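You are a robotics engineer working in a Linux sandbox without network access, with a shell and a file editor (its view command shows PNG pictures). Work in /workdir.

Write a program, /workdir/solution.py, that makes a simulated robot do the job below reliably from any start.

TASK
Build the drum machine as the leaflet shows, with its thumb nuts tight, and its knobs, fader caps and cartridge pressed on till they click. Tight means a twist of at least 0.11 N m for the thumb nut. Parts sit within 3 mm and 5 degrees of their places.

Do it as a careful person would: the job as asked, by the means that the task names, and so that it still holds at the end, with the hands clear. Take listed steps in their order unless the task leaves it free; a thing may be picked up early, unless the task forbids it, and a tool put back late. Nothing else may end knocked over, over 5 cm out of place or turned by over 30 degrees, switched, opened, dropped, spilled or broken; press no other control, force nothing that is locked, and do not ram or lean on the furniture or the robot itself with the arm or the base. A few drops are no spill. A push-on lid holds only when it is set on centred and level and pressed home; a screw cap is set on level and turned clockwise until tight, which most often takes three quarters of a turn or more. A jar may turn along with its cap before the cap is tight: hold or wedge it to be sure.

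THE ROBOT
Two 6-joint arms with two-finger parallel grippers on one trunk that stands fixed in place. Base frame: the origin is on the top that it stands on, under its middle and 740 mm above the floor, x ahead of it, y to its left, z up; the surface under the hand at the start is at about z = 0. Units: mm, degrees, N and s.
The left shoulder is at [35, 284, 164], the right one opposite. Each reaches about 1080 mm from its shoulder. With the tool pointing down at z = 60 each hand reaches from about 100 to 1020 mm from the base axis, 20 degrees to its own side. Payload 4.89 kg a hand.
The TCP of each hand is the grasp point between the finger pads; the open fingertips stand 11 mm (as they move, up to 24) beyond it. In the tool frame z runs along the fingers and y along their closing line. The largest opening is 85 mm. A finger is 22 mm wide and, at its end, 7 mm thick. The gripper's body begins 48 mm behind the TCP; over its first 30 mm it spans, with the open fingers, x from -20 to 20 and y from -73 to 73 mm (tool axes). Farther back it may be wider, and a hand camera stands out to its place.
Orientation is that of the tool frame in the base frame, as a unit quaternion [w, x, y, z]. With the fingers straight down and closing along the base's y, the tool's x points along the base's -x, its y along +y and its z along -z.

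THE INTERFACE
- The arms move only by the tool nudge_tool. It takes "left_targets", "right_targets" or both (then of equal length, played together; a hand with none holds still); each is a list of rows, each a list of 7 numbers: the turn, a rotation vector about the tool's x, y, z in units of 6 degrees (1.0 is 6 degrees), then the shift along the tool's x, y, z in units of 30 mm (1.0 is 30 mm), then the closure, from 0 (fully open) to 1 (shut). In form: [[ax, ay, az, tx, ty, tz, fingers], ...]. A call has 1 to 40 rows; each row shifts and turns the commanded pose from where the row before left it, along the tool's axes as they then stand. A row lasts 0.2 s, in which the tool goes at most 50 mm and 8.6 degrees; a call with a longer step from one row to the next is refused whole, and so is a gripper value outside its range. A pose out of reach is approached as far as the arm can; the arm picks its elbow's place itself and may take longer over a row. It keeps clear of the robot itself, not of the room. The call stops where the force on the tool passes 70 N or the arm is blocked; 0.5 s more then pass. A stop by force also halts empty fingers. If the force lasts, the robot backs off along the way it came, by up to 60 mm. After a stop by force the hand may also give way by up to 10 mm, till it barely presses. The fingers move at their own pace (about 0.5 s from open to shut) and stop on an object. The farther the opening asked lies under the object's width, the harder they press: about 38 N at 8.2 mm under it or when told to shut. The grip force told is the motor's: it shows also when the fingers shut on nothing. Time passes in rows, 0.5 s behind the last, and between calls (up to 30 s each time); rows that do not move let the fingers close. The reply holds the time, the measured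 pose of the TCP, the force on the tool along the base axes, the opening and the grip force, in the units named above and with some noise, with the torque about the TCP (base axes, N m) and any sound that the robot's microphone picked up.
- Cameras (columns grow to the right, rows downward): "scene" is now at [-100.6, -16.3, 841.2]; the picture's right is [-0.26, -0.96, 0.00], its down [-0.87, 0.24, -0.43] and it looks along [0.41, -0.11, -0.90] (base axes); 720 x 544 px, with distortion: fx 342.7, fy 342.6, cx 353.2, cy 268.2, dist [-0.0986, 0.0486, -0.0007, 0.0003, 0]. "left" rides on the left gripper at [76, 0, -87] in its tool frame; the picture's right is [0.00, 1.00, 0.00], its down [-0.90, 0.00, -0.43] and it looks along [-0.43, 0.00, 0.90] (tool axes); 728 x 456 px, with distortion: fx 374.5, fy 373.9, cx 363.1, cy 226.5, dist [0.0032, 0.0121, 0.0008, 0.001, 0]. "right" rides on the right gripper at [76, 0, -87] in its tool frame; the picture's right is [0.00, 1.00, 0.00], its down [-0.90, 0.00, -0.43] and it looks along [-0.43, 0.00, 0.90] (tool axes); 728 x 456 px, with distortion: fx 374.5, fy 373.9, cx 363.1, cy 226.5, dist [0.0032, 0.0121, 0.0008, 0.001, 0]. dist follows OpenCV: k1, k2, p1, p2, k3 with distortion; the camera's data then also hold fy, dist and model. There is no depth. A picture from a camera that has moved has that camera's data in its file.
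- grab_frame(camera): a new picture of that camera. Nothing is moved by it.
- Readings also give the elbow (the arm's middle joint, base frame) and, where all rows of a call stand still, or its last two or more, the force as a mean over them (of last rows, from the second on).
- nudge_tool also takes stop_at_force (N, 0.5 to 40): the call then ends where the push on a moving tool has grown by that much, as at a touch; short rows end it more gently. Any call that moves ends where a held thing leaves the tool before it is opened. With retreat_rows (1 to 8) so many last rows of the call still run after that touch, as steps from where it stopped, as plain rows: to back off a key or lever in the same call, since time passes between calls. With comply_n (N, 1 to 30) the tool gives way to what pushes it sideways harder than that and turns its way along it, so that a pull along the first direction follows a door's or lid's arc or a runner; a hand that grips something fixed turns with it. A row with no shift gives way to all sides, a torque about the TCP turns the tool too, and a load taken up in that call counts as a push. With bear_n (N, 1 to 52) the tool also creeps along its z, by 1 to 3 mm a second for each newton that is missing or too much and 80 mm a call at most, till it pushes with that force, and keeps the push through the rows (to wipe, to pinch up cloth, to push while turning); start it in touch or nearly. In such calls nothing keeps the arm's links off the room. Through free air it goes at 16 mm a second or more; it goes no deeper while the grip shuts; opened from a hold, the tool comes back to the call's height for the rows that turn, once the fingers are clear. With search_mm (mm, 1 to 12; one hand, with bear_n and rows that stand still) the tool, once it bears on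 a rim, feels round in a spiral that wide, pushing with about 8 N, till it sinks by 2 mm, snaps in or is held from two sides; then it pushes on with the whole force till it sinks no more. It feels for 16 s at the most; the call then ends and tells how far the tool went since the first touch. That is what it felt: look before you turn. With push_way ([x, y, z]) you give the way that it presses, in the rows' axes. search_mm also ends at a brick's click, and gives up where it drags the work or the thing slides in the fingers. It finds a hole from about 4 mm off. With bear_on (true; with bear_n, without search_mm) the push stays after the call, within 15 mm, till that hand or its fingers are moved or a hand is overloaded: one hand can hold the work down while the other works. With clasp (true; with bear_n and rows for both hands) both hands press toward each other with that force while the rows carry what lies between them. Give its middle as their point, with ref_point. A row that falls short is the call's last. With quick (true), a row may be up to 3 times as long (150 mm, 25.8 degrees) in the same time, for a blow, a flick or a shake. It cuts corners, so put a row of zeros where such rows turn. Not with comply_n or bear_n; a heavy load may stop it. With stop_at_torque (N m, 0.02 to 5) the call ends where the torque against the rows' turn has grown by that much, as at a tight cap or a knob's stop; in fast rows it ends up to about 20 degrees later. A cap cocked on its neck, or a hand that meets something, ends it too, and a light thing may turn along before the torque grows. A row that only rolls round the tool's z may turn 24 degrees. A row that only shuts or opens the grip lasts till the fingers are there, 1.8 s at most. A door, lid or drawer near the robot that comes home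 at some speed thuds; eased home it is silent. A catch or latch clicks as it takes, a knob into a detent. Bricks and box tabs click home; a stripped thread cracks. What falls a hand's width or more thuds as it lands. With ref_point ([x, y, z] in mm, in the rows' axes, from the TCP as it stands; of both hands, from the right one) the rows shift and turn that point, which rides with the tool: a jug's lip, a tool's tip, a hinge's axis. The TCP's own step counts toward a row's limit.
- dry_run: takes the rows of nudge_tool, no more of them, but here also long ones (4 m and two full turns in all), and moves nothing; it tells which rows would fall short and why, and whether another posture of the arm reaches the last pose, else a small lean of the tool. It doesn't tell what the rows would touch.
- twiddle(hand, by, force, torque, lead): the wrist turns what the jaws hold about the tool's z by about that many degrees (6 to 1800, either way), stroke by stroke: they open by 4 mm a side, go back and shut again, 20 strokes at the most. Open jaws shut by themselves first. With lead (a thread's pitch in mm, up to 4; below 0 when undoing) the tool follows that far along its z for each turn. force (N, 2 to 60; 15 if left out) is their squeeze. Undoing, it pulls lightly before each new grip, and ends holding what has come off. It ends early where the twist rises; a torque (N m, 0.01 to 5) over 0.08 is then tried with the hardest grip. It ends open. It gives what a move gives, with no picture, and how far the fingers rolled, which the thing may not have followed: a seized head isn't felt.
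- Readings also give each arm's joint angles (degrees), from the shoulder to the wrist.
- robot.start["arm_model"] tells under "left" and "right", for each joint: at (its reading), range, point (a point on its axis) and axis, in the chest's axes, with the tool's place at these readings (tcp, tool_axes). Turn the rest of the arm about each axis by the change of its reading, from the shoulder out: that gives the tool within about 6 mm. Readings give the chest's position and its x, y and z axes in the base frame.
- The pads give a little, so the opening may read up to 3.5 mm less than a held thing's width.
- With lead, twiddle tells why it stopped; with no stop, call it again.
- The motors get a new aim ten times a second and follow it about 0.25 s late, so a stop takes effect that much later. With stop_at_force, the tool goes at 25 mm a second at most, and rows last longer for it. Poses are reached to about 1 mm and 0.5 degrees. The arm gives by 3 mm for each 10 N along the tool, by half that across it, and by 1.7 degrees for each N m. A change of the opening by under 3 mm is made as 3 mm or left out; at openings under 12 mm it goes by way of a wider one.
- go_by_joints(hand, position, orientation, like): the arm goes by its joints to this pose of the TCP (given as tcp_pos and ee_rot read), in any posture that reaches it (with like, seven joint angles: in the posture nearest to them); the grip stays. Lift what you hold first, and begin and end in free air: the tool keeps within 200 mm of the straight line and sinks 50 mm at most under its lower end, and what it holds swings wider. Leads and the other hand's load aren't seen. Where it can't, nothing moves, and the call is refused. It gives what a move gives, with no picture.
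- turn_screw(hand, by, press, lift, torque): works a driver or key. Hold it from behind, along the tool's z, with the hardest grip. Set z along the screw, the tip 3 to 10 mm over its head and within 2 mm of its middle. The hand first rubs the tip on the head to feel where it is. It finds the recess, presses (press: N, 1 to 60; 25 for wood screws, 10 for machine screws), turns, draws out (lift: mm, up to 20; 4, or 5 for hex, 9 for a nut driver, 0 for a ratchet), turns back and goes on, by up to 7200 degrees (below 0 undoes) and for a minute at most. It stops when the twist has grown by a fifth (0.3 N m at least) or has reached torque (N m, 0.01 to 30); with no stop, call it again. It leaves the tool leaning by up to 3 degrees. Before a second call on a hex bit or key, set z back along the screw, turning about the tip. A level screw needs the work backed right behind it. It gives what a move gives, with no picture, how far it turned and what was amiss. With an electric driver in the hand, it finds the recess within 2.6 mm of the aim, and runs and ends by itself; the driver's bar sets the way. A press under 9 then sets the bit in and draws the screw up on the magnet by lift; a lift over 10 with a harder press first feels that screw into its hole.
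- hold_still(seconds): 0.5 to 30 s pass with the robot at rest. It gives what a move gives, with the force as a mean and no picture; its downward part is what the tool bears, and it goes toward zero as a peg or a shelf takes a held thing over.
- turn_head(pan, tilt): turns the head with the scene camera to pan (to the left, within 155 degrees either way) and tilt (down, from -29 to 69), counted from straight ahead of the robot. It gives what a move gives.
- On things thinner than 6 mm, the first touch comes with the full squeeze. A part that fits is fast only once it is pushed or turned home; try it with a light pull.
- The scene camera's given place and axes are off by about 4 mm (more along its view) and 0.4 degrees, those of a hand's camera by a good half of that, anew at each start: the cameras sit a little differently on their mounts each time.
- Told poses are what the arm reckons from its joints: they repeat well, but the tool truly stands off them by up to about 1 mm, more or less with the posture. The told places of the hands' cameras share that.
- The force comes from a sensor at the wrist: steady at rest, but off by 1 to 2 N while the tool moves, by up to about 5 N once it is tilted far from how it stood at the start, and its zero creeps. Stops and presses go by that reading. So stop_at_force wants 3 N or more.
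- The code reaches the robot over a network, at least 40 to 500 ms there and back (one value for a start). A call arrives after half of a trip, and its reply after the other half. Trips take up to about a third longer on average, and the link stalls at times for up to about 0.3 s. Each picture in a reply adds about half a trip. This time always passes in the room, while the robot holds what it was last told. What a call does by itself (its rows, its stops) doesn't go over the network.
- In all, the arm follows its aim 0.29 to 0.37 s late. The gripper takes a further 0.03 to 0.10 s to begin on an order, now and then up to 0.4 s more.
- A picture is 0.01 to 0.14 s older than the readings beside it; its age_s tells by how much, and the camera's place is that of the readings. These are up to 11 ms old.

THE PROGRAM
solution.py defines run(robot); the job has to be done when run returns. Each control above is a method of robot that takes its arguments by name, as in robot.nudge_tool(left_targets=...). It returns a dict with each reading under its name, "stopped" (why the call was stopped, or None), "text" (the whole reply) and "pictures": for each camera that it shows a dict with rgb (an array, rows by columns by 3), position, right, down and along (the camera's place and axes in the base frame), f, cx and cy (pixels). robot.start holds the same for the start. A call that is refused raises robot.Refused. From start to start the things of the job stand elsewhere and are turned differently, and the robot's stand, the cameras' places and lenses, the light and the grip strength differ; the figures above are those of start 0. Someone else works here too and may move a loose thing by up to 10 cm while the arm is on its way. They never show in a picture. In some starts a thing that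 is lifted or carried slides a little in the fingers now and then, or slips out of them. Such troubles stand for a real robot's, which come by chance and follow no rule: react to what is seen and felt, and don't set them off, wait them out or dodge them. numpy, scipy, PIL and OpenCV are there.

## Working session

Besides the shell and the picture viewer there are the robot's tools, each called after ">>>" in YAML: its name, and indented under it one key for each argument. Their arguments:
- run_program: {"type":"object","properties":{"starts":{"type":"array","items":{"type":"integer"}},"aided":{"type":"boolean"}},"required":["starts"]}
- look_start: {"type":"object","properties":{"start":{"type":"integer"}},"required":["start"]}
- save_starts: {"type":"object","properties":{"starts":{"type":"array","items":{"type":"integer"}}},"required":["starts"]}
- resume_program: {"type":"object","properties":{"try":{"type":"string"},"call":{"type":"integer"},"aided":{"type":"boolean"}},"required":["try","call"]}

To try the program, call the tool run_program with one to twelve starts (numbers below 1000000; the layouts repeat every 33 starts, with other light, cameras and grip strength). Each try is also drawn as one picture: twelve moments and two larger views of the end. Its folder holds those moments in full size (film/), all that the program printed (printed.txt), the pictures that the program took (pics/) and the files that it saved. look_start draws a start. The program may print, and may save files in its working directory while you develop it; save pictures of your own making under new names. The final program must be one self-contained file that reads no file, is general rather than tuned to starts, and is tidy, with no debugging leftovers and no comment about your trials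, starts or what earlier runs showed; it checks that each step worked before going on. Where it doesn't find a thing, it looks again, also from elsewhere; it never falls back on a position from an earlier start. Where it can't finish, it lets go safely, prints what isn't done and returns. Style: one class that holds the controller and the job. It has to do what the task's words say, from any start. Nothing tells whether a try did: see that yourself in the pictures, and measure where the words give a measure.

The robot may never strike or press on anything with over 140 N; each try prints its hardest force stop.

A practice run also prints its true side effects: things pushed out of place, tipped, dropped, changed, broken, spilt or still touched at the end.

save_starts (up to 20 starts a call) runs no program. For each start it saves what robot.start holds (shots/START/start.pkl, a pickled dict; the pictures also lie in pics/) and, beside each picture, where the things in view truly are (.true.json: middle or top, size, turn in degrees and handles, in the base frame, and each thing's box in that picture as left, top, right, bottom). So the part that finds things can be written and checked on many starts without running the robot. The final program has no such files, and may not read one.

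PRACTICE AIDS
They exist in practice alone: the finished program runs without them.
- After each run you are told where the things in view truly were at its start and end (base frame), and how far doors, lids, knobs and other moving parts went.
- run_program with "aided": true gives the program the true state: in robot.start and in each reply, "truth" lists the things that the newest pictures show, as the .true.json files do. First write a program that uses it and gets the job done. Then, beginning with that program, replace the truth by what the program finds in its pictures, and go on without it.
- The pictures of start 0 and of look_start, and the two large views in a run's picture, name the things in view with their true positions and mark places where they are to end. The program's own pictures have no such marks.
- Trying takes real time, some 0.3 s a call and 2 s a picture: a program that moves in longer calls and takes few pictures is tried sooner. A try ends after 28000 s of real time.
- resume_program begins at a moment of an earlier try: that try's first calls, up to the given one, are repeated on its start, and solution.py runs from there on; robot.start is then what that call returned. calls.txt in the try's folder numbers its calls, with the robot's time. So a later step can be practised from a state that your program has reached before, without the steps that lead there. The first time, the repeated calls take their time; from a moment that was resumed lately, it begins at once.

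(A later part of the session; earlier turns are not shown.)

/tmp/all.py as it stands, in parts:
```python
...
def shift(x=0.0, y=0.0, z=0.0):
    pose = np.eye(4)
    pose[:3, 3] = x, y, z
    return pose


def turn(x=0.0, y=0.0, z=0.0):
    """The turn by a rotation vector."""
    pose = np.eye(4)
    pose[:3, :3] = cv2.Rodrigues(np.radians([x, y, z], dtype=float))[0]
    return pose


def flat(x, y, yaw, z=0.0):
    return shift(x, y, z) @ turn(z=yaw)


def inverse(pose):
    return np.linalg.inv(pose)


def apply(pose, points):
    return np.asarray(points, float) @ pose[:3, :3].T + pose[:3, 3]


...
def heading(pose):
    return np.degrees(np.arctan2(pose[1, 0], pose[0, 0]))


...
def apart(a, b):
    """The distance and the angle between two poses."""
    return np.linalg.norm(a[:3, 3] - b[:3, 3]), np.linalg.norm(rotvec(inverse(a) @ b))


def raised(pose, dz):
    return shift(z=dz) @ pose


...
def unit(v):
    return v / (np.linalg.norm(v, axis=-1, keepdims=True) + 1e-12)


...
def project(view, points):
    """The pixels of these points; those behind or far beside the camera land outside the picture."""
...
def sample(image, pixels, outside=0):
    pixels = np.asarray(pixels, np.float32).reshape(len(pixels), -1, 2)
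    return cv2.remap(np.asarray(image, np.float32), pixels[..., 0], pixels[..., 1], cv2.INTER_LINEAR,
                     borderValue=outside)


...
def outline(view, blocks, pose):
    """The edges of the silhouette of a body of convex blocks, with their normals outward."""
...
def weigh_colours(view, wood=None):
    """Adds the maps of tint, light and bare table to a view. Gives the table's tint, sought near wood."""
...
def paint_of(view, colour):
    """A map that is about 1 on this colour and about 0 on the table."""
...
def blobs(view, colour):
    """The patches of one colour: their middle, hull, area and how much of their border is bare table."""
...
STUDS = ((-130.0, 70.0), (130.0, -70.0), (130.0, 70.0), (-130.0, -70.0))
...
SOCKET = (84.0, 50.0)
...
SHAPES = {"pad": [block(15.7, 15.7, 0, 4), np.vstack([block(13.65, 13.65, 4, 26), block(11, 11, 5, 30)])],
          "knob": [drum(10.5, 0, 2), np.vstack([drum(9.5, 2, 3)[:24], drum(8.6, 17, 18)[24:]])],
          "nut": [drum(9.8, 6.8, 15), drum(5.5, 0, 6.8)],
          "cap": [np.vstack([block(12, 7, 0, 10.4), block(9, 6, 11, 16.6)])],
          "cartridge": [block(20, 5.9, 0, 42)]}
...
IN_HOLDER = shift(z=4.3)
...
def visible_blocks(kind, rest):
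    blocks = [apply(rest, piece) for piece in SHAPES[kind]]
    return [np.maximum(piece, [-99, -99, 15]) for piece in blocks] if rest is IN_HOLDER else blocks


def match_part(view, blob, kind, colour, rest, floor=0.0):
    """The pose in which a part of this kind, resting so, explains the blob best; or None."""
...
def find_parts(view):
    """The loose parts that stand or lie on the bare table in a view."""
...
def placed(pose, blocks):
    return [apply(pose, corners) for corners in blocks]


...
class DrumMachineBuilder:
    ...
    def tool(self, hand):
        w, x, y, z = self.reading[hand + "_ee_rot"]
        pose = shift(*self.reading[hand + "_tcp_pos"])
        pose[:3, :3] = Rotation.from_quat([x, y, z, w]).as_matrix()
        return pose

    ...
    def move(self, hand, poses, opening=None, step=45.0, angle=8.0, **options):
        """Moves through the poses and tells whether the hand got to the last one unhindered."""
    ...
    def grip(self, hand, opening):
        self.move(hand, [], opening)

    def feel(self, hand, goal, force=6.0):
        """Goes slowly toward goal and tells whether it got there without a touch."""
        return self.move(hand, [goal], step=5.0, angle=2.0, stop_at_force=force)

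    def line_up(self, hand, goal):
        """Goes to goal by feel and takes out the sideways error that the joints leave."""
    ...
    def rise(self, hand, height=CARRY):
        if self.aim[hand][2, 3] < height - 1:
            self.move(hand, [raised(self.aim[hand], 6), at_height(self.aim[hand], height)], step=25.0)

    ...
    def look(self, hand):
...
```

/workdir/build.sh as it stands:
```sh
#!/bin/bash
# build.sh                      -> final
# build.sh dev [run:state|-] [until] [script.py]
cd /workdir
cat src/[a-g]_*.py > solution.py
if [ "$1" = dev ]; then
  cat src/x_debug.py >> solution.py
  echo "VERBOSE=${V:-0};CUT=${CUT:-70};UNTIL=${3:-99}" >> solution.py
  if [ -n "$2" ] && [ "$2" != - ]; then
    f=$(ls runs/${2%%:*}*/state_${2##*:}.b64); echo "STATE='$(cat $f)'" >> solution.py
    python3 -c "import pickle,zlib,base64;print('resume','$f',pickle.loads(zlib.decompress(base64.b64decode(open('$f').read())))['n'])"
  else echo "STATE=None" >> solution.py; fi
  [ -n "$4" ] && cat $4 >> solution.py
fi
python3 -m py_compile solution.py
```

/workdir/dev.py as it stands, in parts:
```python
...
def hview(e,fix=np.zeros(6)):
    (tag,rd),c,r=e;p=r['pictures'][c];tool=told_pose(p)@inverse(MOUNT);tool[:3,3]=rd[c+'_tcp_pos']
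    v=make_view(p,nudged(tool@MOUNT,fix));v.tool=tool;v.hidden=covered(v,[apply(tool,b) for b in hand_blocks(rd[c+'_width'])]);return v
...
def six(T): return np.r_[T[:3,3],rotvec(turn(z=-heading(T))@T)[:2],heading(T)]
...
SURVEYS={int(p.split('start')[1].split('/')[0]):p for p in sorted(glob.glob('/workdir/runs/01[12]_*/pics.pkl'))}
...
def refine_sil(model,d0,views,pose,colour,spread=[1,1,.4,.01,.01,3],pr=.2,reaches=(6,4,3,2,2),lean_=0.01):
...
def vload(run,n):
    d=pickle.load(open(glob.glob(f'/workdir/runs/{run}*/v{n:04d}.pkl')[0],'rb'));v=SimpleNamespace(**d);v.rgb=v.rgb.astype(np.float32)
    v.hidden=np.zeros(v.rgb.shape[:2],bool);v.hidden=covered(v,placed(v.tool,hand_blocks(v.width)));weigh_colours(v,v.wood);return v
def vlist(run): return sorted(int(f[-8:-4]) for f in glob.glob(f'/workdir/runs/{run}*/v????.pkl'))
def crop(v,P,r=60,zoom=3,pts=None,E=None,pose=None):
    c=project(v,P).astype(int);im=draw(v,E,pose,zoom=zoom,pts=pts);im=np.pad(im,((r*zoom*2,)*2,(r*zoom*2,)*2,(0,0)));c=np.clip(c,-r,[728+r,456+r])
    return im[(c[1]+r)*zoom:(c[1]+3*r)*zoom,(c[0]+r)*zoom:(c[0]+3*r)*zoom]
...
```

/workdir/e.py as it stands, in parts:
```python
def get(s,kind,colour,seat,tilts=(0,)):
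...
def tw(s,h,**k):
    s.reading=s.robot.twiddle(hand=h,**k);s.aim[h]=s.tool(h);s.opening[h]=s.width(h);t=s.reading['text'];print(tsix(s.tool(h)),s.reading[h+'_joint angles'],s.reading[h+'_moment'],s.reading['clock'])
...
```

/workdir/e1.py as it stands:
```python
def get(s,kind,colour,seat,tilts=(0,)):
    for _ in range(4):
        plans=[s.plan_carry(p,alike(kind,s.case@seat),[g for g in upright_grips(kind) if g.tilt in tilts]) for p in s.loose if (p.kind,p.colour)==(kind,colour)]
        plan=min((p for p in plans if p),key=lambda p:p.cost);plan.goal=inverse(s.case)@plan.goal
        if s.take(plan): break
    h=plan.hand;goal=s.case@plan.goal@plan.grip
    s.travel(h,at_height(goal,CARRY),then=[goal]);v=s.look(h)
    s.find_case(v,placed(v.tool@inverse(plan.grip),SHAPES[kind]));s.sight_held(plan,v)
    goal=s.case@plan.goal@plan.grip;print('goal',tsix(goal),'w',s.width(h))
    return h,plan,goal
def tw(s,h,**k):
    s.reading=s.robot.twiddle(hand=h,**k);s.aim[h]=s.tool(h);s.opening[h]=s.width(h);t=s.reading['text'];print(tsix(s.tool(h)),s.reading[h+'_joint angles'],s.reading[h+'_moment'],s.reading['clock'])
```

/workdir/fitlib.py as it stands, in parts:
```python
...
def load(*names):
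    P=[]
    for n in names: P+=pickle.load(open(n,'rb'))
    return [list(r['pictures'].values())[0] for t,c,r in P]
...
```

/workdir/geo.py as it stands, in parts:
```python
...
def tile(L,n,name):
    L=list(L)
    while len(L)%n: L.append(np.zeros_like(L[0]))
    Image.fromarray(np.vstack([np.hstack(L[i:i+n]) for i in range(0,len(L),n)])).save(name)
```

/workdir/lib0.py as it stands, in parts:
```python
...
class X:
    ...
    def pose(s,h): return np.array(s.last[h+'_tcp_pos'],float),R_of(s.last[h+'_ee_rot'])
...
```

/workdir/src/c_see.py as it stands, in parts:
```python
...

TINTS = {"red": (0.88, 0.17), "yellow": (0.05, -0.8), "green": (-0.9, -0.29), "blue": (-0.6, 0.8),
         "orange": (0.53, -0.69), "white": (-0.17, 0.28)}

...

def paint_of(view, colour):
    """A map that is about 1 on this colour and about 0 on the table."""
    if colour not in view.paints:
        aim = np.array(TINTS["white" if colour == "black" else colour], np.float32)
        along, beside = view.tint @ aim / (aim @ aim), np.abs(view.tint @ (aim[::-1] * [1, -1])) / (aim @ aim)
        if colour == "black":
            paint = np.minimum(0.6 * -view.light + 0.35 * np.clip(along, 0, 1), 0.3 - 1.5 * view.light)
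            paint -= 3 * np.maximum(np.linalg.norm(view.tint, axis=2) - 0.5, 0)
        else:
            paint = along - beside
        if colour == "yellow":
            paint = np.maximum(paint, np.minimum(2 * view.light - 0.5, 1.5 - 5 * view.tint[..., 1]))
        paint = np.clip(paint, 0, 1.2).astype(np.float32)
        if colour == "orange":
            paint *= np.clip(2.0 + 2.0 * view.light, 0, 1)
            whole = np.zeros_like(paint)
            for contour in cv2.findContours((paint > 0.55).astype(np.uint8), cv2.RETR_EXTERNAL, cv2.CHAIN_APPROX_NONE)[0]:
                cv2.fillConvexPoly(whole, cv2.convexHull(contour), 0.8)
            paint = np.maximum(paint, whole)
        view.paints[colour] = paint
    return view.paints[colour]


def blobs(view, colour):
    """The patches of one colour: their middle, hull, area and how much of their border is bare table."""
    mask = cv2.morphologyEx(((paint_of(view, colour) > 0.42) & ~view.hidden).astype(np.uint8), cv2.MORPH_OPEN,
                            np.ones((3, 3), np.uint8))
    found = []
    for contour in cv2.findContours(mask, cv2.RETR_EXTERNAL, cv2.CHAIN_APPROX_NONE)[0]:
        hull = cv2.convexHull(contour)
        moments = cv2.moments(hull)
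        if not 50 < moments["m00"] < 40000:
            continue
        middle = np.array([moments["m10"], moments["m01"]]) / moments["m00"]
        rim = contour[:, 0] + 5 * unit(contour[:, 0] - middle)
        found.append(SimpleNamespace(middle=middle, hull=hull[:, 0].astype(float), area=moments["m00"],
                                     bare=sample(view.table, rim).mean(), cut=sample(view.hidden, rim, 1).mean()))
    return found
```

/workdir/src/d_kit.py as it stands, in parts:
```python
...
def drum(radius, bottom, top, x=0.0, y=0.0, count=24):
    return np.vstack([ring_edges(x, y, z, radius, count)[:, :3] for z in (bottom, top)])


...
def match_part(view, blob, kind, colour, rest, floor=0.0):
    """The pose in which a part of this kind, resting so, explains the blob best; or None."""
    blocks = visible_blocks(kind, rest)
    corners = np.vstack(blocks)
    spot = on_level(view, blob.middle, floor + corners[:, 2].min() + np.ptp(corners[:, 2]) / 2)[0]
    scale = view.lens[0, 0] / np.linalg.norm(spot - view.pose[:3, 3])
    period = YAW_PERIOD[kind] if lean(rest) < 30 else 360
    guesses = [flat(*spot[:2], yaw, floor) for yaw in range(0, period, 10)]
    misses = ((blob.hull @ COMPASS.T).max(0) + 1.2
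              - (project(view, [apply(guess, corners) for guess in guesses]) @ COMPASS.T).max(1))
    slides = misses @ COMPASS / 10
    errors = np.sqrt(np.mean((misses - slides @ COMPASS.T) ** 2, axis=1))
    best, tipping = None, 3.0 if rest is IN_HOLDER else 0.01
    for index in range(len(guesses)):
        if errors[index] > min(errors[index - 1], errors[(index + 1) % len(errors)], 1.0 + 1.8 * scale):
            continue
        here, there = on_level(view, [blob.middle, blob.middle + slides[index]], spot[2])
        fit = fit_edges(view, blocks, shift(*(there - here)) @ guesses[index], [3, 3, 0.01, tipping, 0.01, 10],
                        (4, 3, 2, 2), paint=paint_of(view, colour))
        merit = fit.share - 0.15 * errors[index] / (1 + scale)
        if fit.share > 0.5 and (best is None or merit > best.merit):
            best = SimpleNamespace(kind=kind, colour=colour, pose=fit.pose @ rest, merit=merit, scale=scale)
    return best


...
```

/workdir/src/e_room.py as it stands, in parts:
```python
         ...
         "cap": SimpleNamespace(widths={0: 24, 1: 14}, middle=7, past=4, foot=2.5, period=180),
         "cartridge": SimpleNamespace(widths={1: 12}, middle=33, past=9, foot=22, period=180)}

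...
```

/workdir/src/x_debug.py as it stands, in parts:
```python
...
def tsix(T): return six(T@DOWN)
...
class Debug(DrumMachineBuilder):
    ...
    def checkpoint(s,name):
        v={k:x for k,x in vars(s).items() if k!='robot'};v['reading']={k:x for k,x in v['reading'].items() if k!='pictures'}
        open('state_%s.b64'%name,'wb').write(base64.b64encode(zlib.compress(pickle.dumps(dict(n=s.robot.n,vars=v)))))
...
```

```bash
cd /workdir
sed -i 's/middle=33, past=9, foot=22/middle=33, past=6, foot=22/' src/e_room.py
cat > e2.py <<'E'
def nut(s,h):
    s.look(h);return [(t['centre'],t['yaw']) for t in s.robot.last['truth'] if ('nut' in t['name'] and t['centre'][2]>30) or 'case' in t['name']]
def brief(s): print([l for l in s.reading['text'].split('\n') if not l.startswith(('left_','right_','chest','head'))])
def script(s):
    h='left'
    for tq in (.2,.25,.35):
        tw(s,h,by=60,lead=0.8,torque=tq);print(nut(s,h))
    s.rise(h);s.fitted.append(SimpleNamespace(kind='nut',colour='yellow',pose=shift(*STUDS[0],37)))
    for c,x,mode in (('red',-92,0),('yellow',-48,1)):
        h,plan,goal=get(s,'knob',c,shift(x,50,37))
        if mode: goal=shift(1.5,1.0)@goal
        s.line_up(h,raised(goal,17));s.feel(h,raised(s.aim[h],-17),5);print(tsix(s.tool(h)))
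        if mode: s.move(h,[s.aim[h]]*4,bear_n=25,search_mm=3);brief(s)
        else:
            for f in (8,14,20,28): s.move(h,[s.aim[h]]*8,bear_n=f)
        s.grip(h,28);s.rise(h);s.look(h);print([(t['centre'],t['tilt']) for t in s.robot.last['truth'] if c+' knob' in t['name']])
    h,plan,goal=get(s,'cartridge','orange',shift(*SOCKET,17))
    s.line_up(h,raised(goal,25));s.feel(h,raised(s.aim[h],-25),5);print(tsix(s.tool(h)))
    s.checkpoint('b')
    s.move(h,[s.aim[h]]*4,bear_n=25,search_mm=3);brief(s)
    s.grip(h,24);s.rise(h);s.look(h)
E
cat e1.py e2.py > e.py; CUT=300 ./build.sh dev 018:a 99 e.py
```

```text
resume runs/018_start3/state_a.b64 217
```

>>> resume_program:
  try: "018_start3"
  call: 217
  aided: true

```text
start 3: the program ran to its end; ended at 684 s after 52 calls; force stops 0; side effects: none; picture: runs/019_start3/film.png
truly, at the start (base frame, mm): drum machine case middle [313.0, -100.0, 25.0], turned -90.0 degrees; red pad middle [83.0, 139.0, 15.0], turned -63.0 degrees; red pad middle [290.0, 144.0, 15.0], turned -115.0 degrees; yellow pad middle [291.0, 201.0, 15.0], turned -86.0 degrees; yellow pad middle [377.0, 152.0, 15.0], turned -50.0 degrees; green pad middle [148.0, 217.0, 15.0], turned 28.0 degrees; green pad middle [244.0, 312.0, 15.0], turned 70.0 degrees; blue pad middle [456.0, 300.0, 15.0], turned -104.0 degrees; blue pad middle [531.0, 155.0, 15.0], turned 169.0 degrees; top panel middle [267.0, -469.0, 18.0], turned -105.0 degrees; thumb nut middle [493.0, -53.0, 8.0], turned 119.0 degrees; thumb nut middle [577.0, 231.0, 8.0], turned 163.0 degrees; thumb nut middle [219.0, 174.0, 8.0], turned -37.0 degrees; thumb nut middle [154.0, 136.0, 8.0], turned 99.0 degrees; red knob middle [474.0, 111.0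, 9.0], turned 49.0 degrees; yellow knob middle [180.0, -76.0, 9.0], turned 121.0 degrees
truly, at the end (base frame, mm): drum machine case middle [312.0, -99.0, 25.0], turned -89.0 degrees; red pad middle [300.0, -8.0, 29.0], turned -89.0 degrees; red pad middle [256.0, -8.0, 29.0], turned -89.0 degrees; yellow pad middle [257.0, -52.0, 29.0], turned -89.0 degrees; yellow pad middle [300.0, -52.0, 29.0], turned -89.0 degrees; green pad middle [301.0, -95.0, 29.0], turned 1.0 degrees; green pad middle [257.0, -96.0, 29.0], turned 1.0 degrees; blue pad middle [302.0, -139.0, 29.0], turned -89.0 degrees; blue pad middle [257.0, -140.0, 29.0], turned -179.0 degrees; top panel middle [313.0, -99.0, 52.0], turned -89.0 degrees; thumb nut middle [493.0, -53.0, 8.0], turned 119.0 degrees; thumb nut middle [577.0, 231.0, 8.0], turned 163.0 degrees; thumb nut middle [219.0, 174.0, 8.0], turned -37.0 degrees; thumb nut middle [381.0, 31.0, 44.0], turned 72.0 degrees; red knob middle [361.0, -7.0, 47.0], turned 44.0 degrees; yellow knob middle [361.0, -51.0, 47.0], turned 132.0 degrees
3 -99.6  -0.5   0.1   0.1 -89.2]
goal [361.6  -6.3  65.1  -0.2   0.  -59.1] w 19.2
   #240 nudge l {'stop_at_force': 5} [360.8, -6.5, 67.7] F [-0.5, -1.6, 0.6] w 19.2 stopped in row 5 (left hand): the force on the tool changed by as much as was asked; the commanded pose now lies on the row's line, as far along as the tool got 
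[360.8  -6.5  67.7  -0.3   0.2 -59. ]
   #241 nudge l {'bear_n': 8} [361.0, -6.6, 67.6] F [-1.7, -0.1, 8.0] w 19.2  
   #242 nudge l {'bear_n': 14} [361.1, -6.6, 67.4] F [-3.0, 1.2, 13.1] w 19.2  
   #243 nudge l {'bear_n': 20} [361.2, -6.6, 66.0] F [-4.9, 3.1, 20.1] w 19.2  {'heard': 'snap'}
   #244 nudge l {'bear_n': 28} [361.7, -7.4, 61.3] F [-4.6, 1.2, 28.4] w 18.9  
[([361.0, -7.0, 47.0], 0)]
 take #247 yellow knob left [181.5 -77.4  -0.    0.    0.    0.1] cost 1 tool [  -0.    -0.  -149.9]
  held #258 [-1.   0.1  0. ] [-0.  -0.9  0. ] 0.43 20 case [313.1 -99.6  -0.3   0.2   0.  -89.2]
goal [ 362.   -51.1   65.2    0.1    0.2 -139.3] w 19.5
   #263 nudge l {'stop_at_force': 5} [363.7, -50.9, 78.0] F [-0.3, -0.8, 0.0] w 19.5 stopped in row 3 (left hand): the force on the tool changed by as much as was asked; the commanded pose now lies on the row's line, as far along as the tool got 
[ 363.7  -50.9   78.     0.2    0.4 -139.4]
   #264 nudge l {'bear_n': 25, 'search_mm': 3} [361.8, -51.0, 63.5] F [0.9, -1.6, 1.2] w 19.5 stopped in row 5 (left hand): it sank and bears again, or is held from two sides; the commanded pose is now the measured one {'the left tool went since the first touch': '[-1.9, 0.1, -14.5]', 'heard': 'snap'}
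['clock: 673.4', "left joints allow a turn about the tool's z of: [80.0, -270.0]", 'the left tool went since the first touch: [-1.9, 0.1, -14.5]', 'heard: snap', 'stopped in row 5 (left hand): it sank and bears again, or is held from two sides; the commanded pose is now the measured one']
[([361.0, -51.0, 47.0], 0)]
 take #267 orange cartridge left [ 439.9 -253.1    4.3    2.5    0.1   85.6] cost 0 tool [ 2.5  0.1 85.6]
  take FAILED #269 24.3
Traceback (most recent call last):
  File "solution.py", line 1227, in run
    try: script(s)
         ~~~~~~^^^
  File "solution.py", line 1262, in script
    h,plan,goal=get(s,'cartridge','orange',shift(*SOCKET,17))
                ~~~^^^^^^^^^^^^^^^^^^^^^^^^^^^^^^^^^^^^^^^^^^
  File "solution.py", line 1237, in get
    plan=min((p for p in plans if p),key=lambda p:p.cost);plan.goal=inverse(s.case)@plan.goal
ValueError: min() iterable argument is empty
END #269 t=684
```

```bash
cd /workdir; head -16 runs/019_start3/printed.txt | cut -c1-220; cat > t13.py <<'E'
from dev import *
v=vload('019',269);c=v.plan.part.pose[:3,3]+[0,0,25]
for b in blobs(v,'orange'):
    m=match_part(v,b,'cartridge','orange',IN_HOLDER);print(b.middle,b.area,b.bare,b.cut,m and (six(m.pose),m.merit))
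B=placed(inverse(IN_HOLDER),visible_blocks('cartridge',IN_HOLDER));P=v.plan.part.pose
L=[crop(v,c,r=66,zoom=3,pts=project(v,apply(P,outline(v,B,P)[:,:3])))];v.rgb=np.dstack([paint_of(v,'orange')*200]*3);L.append(crop(v,c,r=66,zoom=3))
for n in (258,):
    v=vload('019',n);pl=v.plan;B=placed(inverse(pl.grip),SHAPES[pl.part.kind]);px=project(v,apply(v.tool,outline(v,B,v.tool)[:,:3]));L.append(crop(v,(v.tool@inverse(pl.grip))[:3,3]+[0,0,9],r=66,zoom=3,pts=px))
tile(L,3,'view/a.png');print(vlist('019'))
E
python3 t13.py
```

```text
   #218 twidd l {'hand': 'left', 'by': 60, 'lead': 0.8, 'torque': 0.2} [381.7, 30.3, 69.0] F [-0.4, -1.1, -0.7] w 29.4 the twist at the wrist rose to the torque asked for {'fingers rolled': '0.0', 'strokes': '2'}
[381.7  30.3  69.   -0.5  -0.3 -62.5] [34.8, 13.5, 0.0, 119.4, 132.9, 89.4, -27.7] [0.15, -0.06, -0.01] 578.2
[([312.0, -99.0, 25.0], -90.0), ([381.0, 31.0, 44.0], 73.0)]
   #220 twidd l {'hand': 'left', 'by': 60, 'lead': 0.8, 'torque': 0.25} [381.6, 30.1, 69.1] F [-0.4, -0.6, -0.5] w 29.4 the twist at the wrist rose to the torque asked for {'fingers rolled': '0.0', 'strokes': '2'}
[381.6  30.1  69.1  -0.5  -0.3 -67.2] [34.8, 13.5, 0.0, 119.3, 132.8, 89.4, -32.4] [0.09, -0.07, -0.01] 589.8
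[([312.0, -99.0, 25.0], -89.0), ([381.0, 31.0, 44.0], 73.0)]
   #222 twidd l {'hand': 'left', 'by': 60, 'lead': 0.8, 'torque': 0.35} [380.7, 30.7, 68.9] F [0.6, -0.6, -0.1] w 29.4  {'fingers rolled': '60.0', 'strokes': '1'}
[ 380.7   30.7   68.9    0.1   -0.4 -127.1] [34.9, 13.4, 0.0, 119.5, 132.9, 89.6, -92.2] [0.08, 0.08, -0.01] 597.8
[([312.0, -99.0, 25.0], -89.0), ([381.0, 31.0, 44.0], 71.0)]
 take #224 red knob left [473.2 110.9   0.   -0.   -0.    0.7] cost 1 tool [ -0.   -0.  -49.3]
  held #235 [0.6 0.  1. ] [-0.  -2.8 -0. ] 0.89 41 case [313.3 -99.6  -0.5   0.1   0.1 -89.2]
goal [361.6  -6.3  65.1  -0.2   0.  -59.1] w 19.2
   #240 nudge l {'stop_at_force': 5} [360.8, -6.5, 67.7] F [-0.5, -1.6, 0.6] w 19.2 stopped in row 5 (left hand): the force on the tool changed by as much as was asked; the commanded pose now lies on the row's line, as f
[360.8  -6.5  67.7  -0.3   0.2 -59. ]
   #241 nudge l {'bear_n': 8} [361.0, -6.6, 67.6] F [-1.7, -0.1, 8.0] w 19.2  
   #242 nudge l {'bear_n': 14} [361.1, -6.6, 67.4] F [-3.0, 1.2, 13.1] w 19.2  
[105.85 209.32] 121.0 0.04475055 0.0 None
[355.37 204.08] 1053.5 0.11415679 0.0 None
[355.02 158.46] 302.5 0.03823618 0.0 None
[219, 221, 223, 226, 235, 247, 249, 258, 267, 269]
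```

View /workdir/view/a.png

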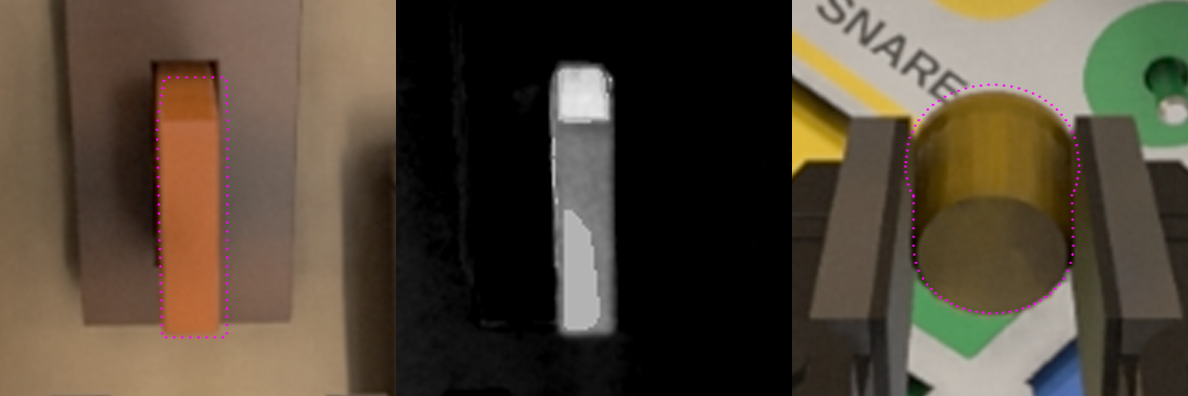

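```bash
cd /workdir
cat > t14.py <<'E'
from dev import *
def rep(v,P,name):
    o=[]
    for pt in ((0,0,42),(12,0,42),(20,0,30),(-20,0,30),(16,-6,24),(16,6,24),(0,-6,28),(0,6,28),(0,14,10.7),(28,0,10.7)):
        p=apply(P,[pt]);n=np.array([np.sign(pt[0])*(abs(pt[0])==20),np.sign(pt[1])*(abs(pt[1])==6),0])
        if n.any() and unit(v.pose[:3,3]-p[0])@(P[:3,:3]@n)<.25: o.append('     -      ');continue
        px=project(v,p);o.append('%+.2f%+.2f%+.1f'%(*sample(v.tint,px).ravel(),sample(v.light,px).item()))
    print(name,' '.join(o))
v=vload('019',269);rep(v,shift(0,0,0)@v.plan.part.pose@shift(y=1.5),'269')
for k,p in SURVEYS.items():
    wood={}
    for i,e in enumerate(pickle.load(open(p,'rb'))):
        v=hview(e);wood[e[1]]=weigh_colours(v,wood.get(e[1]))
        for q in find_parts(v):
            if q.kind=='cartridge': rep(v,q.pose if q.pose[0,1]>0 else q.pose@turn(z=180),'%2d.%d %.2f'%(k,i,q.merit))
E
python3 t14.py
```

```text
269 +0.47-0.36+0.3 +0.47-0.38+0.2      -       +0.55-0.80+0.3      -            -            -            -       -0.06+0.20-0.3 +0.48-0.38+0.2
 0.0 0.88 +0.50-0.57+0.4 +0.52-0.61+0.4      -            -       +0.55-0.78-0.2      -       +0.30-0.17-0.1      -       +0.50-0.57+0.5 +0.17+0.02-0.4
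 0.3 0.77 +0.54-0.85+0.4 +0.54-0.85+0.4      -       +0.62-1.10+0.0 +0.42-0.50-0.1      -       +0.21-0.10-0.0      -       +0.62-1.04+0.1 +0.41-0.41-0.2
12.0 0.53 +0.53-0.69+0.4 +0.53-0.66+0.3      -       +0.58-0.86-0.1      -            -            -            -       +0.39-0.33-0.9 +0.28-0.12+0.2
10.0 0.79 +0.52-0.59+0.4 +0.54-0.60+0.4      -            -       +0.33-0.22-0.2      -       +0.10+0.09-0.1      -       +0.43-0.29+0.2 +0.16-0.06-0.7
19.0 0.66 +0.50-0.50+0.4 +0.50-0.51+0.4      -            -       +0.40-0.34-0.1      -       +0.20-0.00-0.1      -       +0.49-0.50+0.4 +0.18+0.03-0.6
24.0 0.69 +0.53-0.65+0.5 +0.52-0.64+0.5      -            -       +0.41-0.36-0.1      -       +0.02+0.13+0.0      -       +0.51-0.59+0.5 +0.20-0.05-0.4
24.3 0.65 +0.52-0.76+0.4 +0.50-0.76+0.4      -       +0.56-1.07-0.0      -            -            -            -       +0.45-0.45-0.7 -0.03+0.18+0.0
27.0 0.73 +0.52-0.57+0.4 +0.51-0.58+0.5      -            -       +0.54-0.74-0.2      -       +0.28-0.14-0.1      -       +0.49-0.53+0.4 +0.16+0.03-0.5
27.3 0.75 +0.54-0.82+0.4 +0.52-0.77+0.4      -       +0.58-0.81-0.1 +0.45-0.44-0.2      -       +0.16-0.01+0.0      -       +0.59-0.92-0.1 +0.42-0.33-0.4
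31.0 0.76 +0.52-0.65+0.5 +0.53-0.68+0.5      -            -       +0.48-0.60-0.1      -       +0.05+0.14+0.0      -       +0.51-0.65+0.5 +0.19+0.04-0.5
 5.0 0.51 +0.50-0.58+0.3 +0.49-0.55+0.3      -            -       +0.13+0.07+0.2      -       -0.10+0.26+0.2      -       +0.49-0.57+0.4 +0.36-0.16-0.3
```

```bash
cd /workdir; python3 - <<'E'
s=open('src/c_see.py').read()
a=s.index('def paint_of');b=s.index('def blobs')
s=s[:a]+'''def paint_of(view, colour):
    """A map that is about 1 on this colour and about 0 on the table."""
    if colour in view.paints:
        return view.paints[colour]
    red, blue = view.tint[..., 0], view.tint[..., 1]
    if colour == "black":
        paint = np.minimum(0.35 * np.clip(2.6 * blue - 1.6 * red, 0, 1) - 0.6 * view.light, 0.3 - 1.5 * view.light)
        paint -= 3 * np.maximum(np.hypot(red, blue) - 0.5, 0)
    elif colour == "orange":
        paint = np.minimum(2.0 * red, -2.6 * blue).clip(0, 1) * np.clip(2.0 + 2.0 * view.light, 0, 1)
        for contour in cv2.findContours((paint > 0.7).astype(np.uint8), cv2.RETR_EXTERNAL, cv2.CHAIN_APPROX_NONE)[0]:
            paint = np.maximum(paint, cv2.fillConvexPoly(np.zeros_like(paint), cv2.convexHull(contour), 0.9))
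    else:
        a, b = TINTS[colour]
        paint = (a * red + b * blue - np.abs(b * red - a * blue)) / (a * a + b * b)
        if colour == "yellow":
            paint = np.maximum(paint, np.minimum(2 * view.light - 0.5, 1.5 - 5 * blue))
    view.paints[colour] = np.clip(paint, 0, 1.2).astype(np.float32)
    return view.paints[colour]


'''+s[b:]
s=s.replace('''"blue": (-0.6, 0.8),
         "orange": (0.53, -0.69), "white": (-0.17, 0.28)}''','''"blue": (-0.6, 0.8)}''')
open('src/c_see.py','w').write(s)
s=open('src/d_kit.py').read()
s=s.replace('''            best = SimpleNamespace(kind=kind, colour=colour, pose=fit.pose @ rest, merit=merit, scale=scale)
    return best
''','''            level = flat(*apply(fit.pose, [0, 0, 36 * (rest is IN_HOLDER)])[:2], heading(fit.pose), floor)
            best = SimpleNamespace(kind=kind, colour=colour, pose=level @ rest, merit=merit, scale=scale)
    return best


def label_forward(view, pose):
    """The cartridge's pose with the label on its front, or None if the view shows neither broad face."""
    if unit(view.pose[:3, 3] - apply(pose, [0, 0, 28])) @ pose[:3, 1] > 0:
        pose = pose @ turn(z=180)
    if unit(view.pose[:3, 3] - apply(pose, [0, 0, 28])) @ pose[:3, 1] > -0.3:
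        return None
    face = apply(pose, [(x, -6, z) for x in range(-10, 11, 4) for z in (24, 27, 30)])
    return pose if np.median(sample(view.tint[..., 1], project(view, face))) > -0.3 else pose @ turn(z=180)
''')
open('src/d_kit.py','w').write(s)
E
cat > t15.py <<'E'
from dev import *
def views(run,held,picks):
    V=[]
    for n in held:
        v=vload(run,n);v.colour=v.plan.part.colour;v.pose=v.plan.grip@inverse(v.tool)@v.pose;V.append(v)
    for n in picks:
        v=vload(run,n);q=min(find_parts(v),key=lambda q:apart(q.pose,v.plan.part.pose)[0]);v.colour=q.colour;v.pose=inverse(q.pose)@v.pose;V.append(v)
    return V
if __name__=='__main__':
    V=views('019',(235,258),(226,249))
    def m(d): return [drum(d['f'],0,2),np.vstack([drum(d['b'],2,3)[:24],drum(d['t'],17,18)[24:]])]
    o=refine_sil(m,dict(f=10.5,b=9.5,t=8.6),V,np.eye(4),None,spread=[.7,.7,.6,.01,.01,.01])
    print(vlist('016'));V=views('016',(203,),vlist('016')[:1])
    def m(d): return [drum(d['r'],d['h'],15),drum(d['c'],0,d['h'])]
    o+=refine_sil(m,dict(r=9.8,h=6.8,c=5.5),V,np.eye(4),None,spread=[.7,.7,.6,.01,.01,.01])
    tile(o,6,'view/a.png')
    v=vload('019',269);print([(six(q.pose),q.merit) for q in find_parts(v) if q.kind=='cartridge'])
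E
python3 t15.py; sed -i 's/^v=vload.*$//; s/if q.kind==.cartridge.: rep.*/if q.kind=="cartridge": l=label_forward(v,q.pose);print(k,i,six(q.pose)[:2],"%.2f"%q.merit,None if l is None else round(heading(l)),end="; ")/' t14.py; python3 t14.py
```

```text
{'f': 10.39, 'b': 10.55, 't': 8.64} [-0.52 -0.08  0.18 -0.   -0.   -0.   -0.22] 0.14 [-0.37 -0.06  0.05  0.01]
[194, 203, 207, 209, 211, 213]
{'r': 9.22, 'h': 5.79, 'c': 5.5} [-0.65  0.32 -0.2  -0.   -0.   -0.    4.45] 0.21 [-0.1   0.05]
[(array([ 442.65, -254.93,    4.3 ,    0.  ,    0.  ,   85.67]), np.float64(0.6138987292813441))]
0 0 [ 466.15 -204.88] 0.67 -101; 0 3 [ 467.36 -204.3 ] 0.78 -100; 12 0 [ 458.79 -421.34] 0.76 None; 10 0 [ 429.67 -266.2 ] 0.67 None; 19 0 [ 458.42 -244.42] 0.69 -64; 24 0 [ 454.67 -191.48] 0.74 -91; 24 3 [ 450.23 -190.41] 0.57 None; 27 0 [ 465.39 -208.13] 0.83 None; 27 3 [ 466.16 -208.31] 0.66 -105; 31 0 [ 476.7  -265.39] 0.62 -96; 5 0 [ 490.98 -367.45] 0.48 -82; 
```

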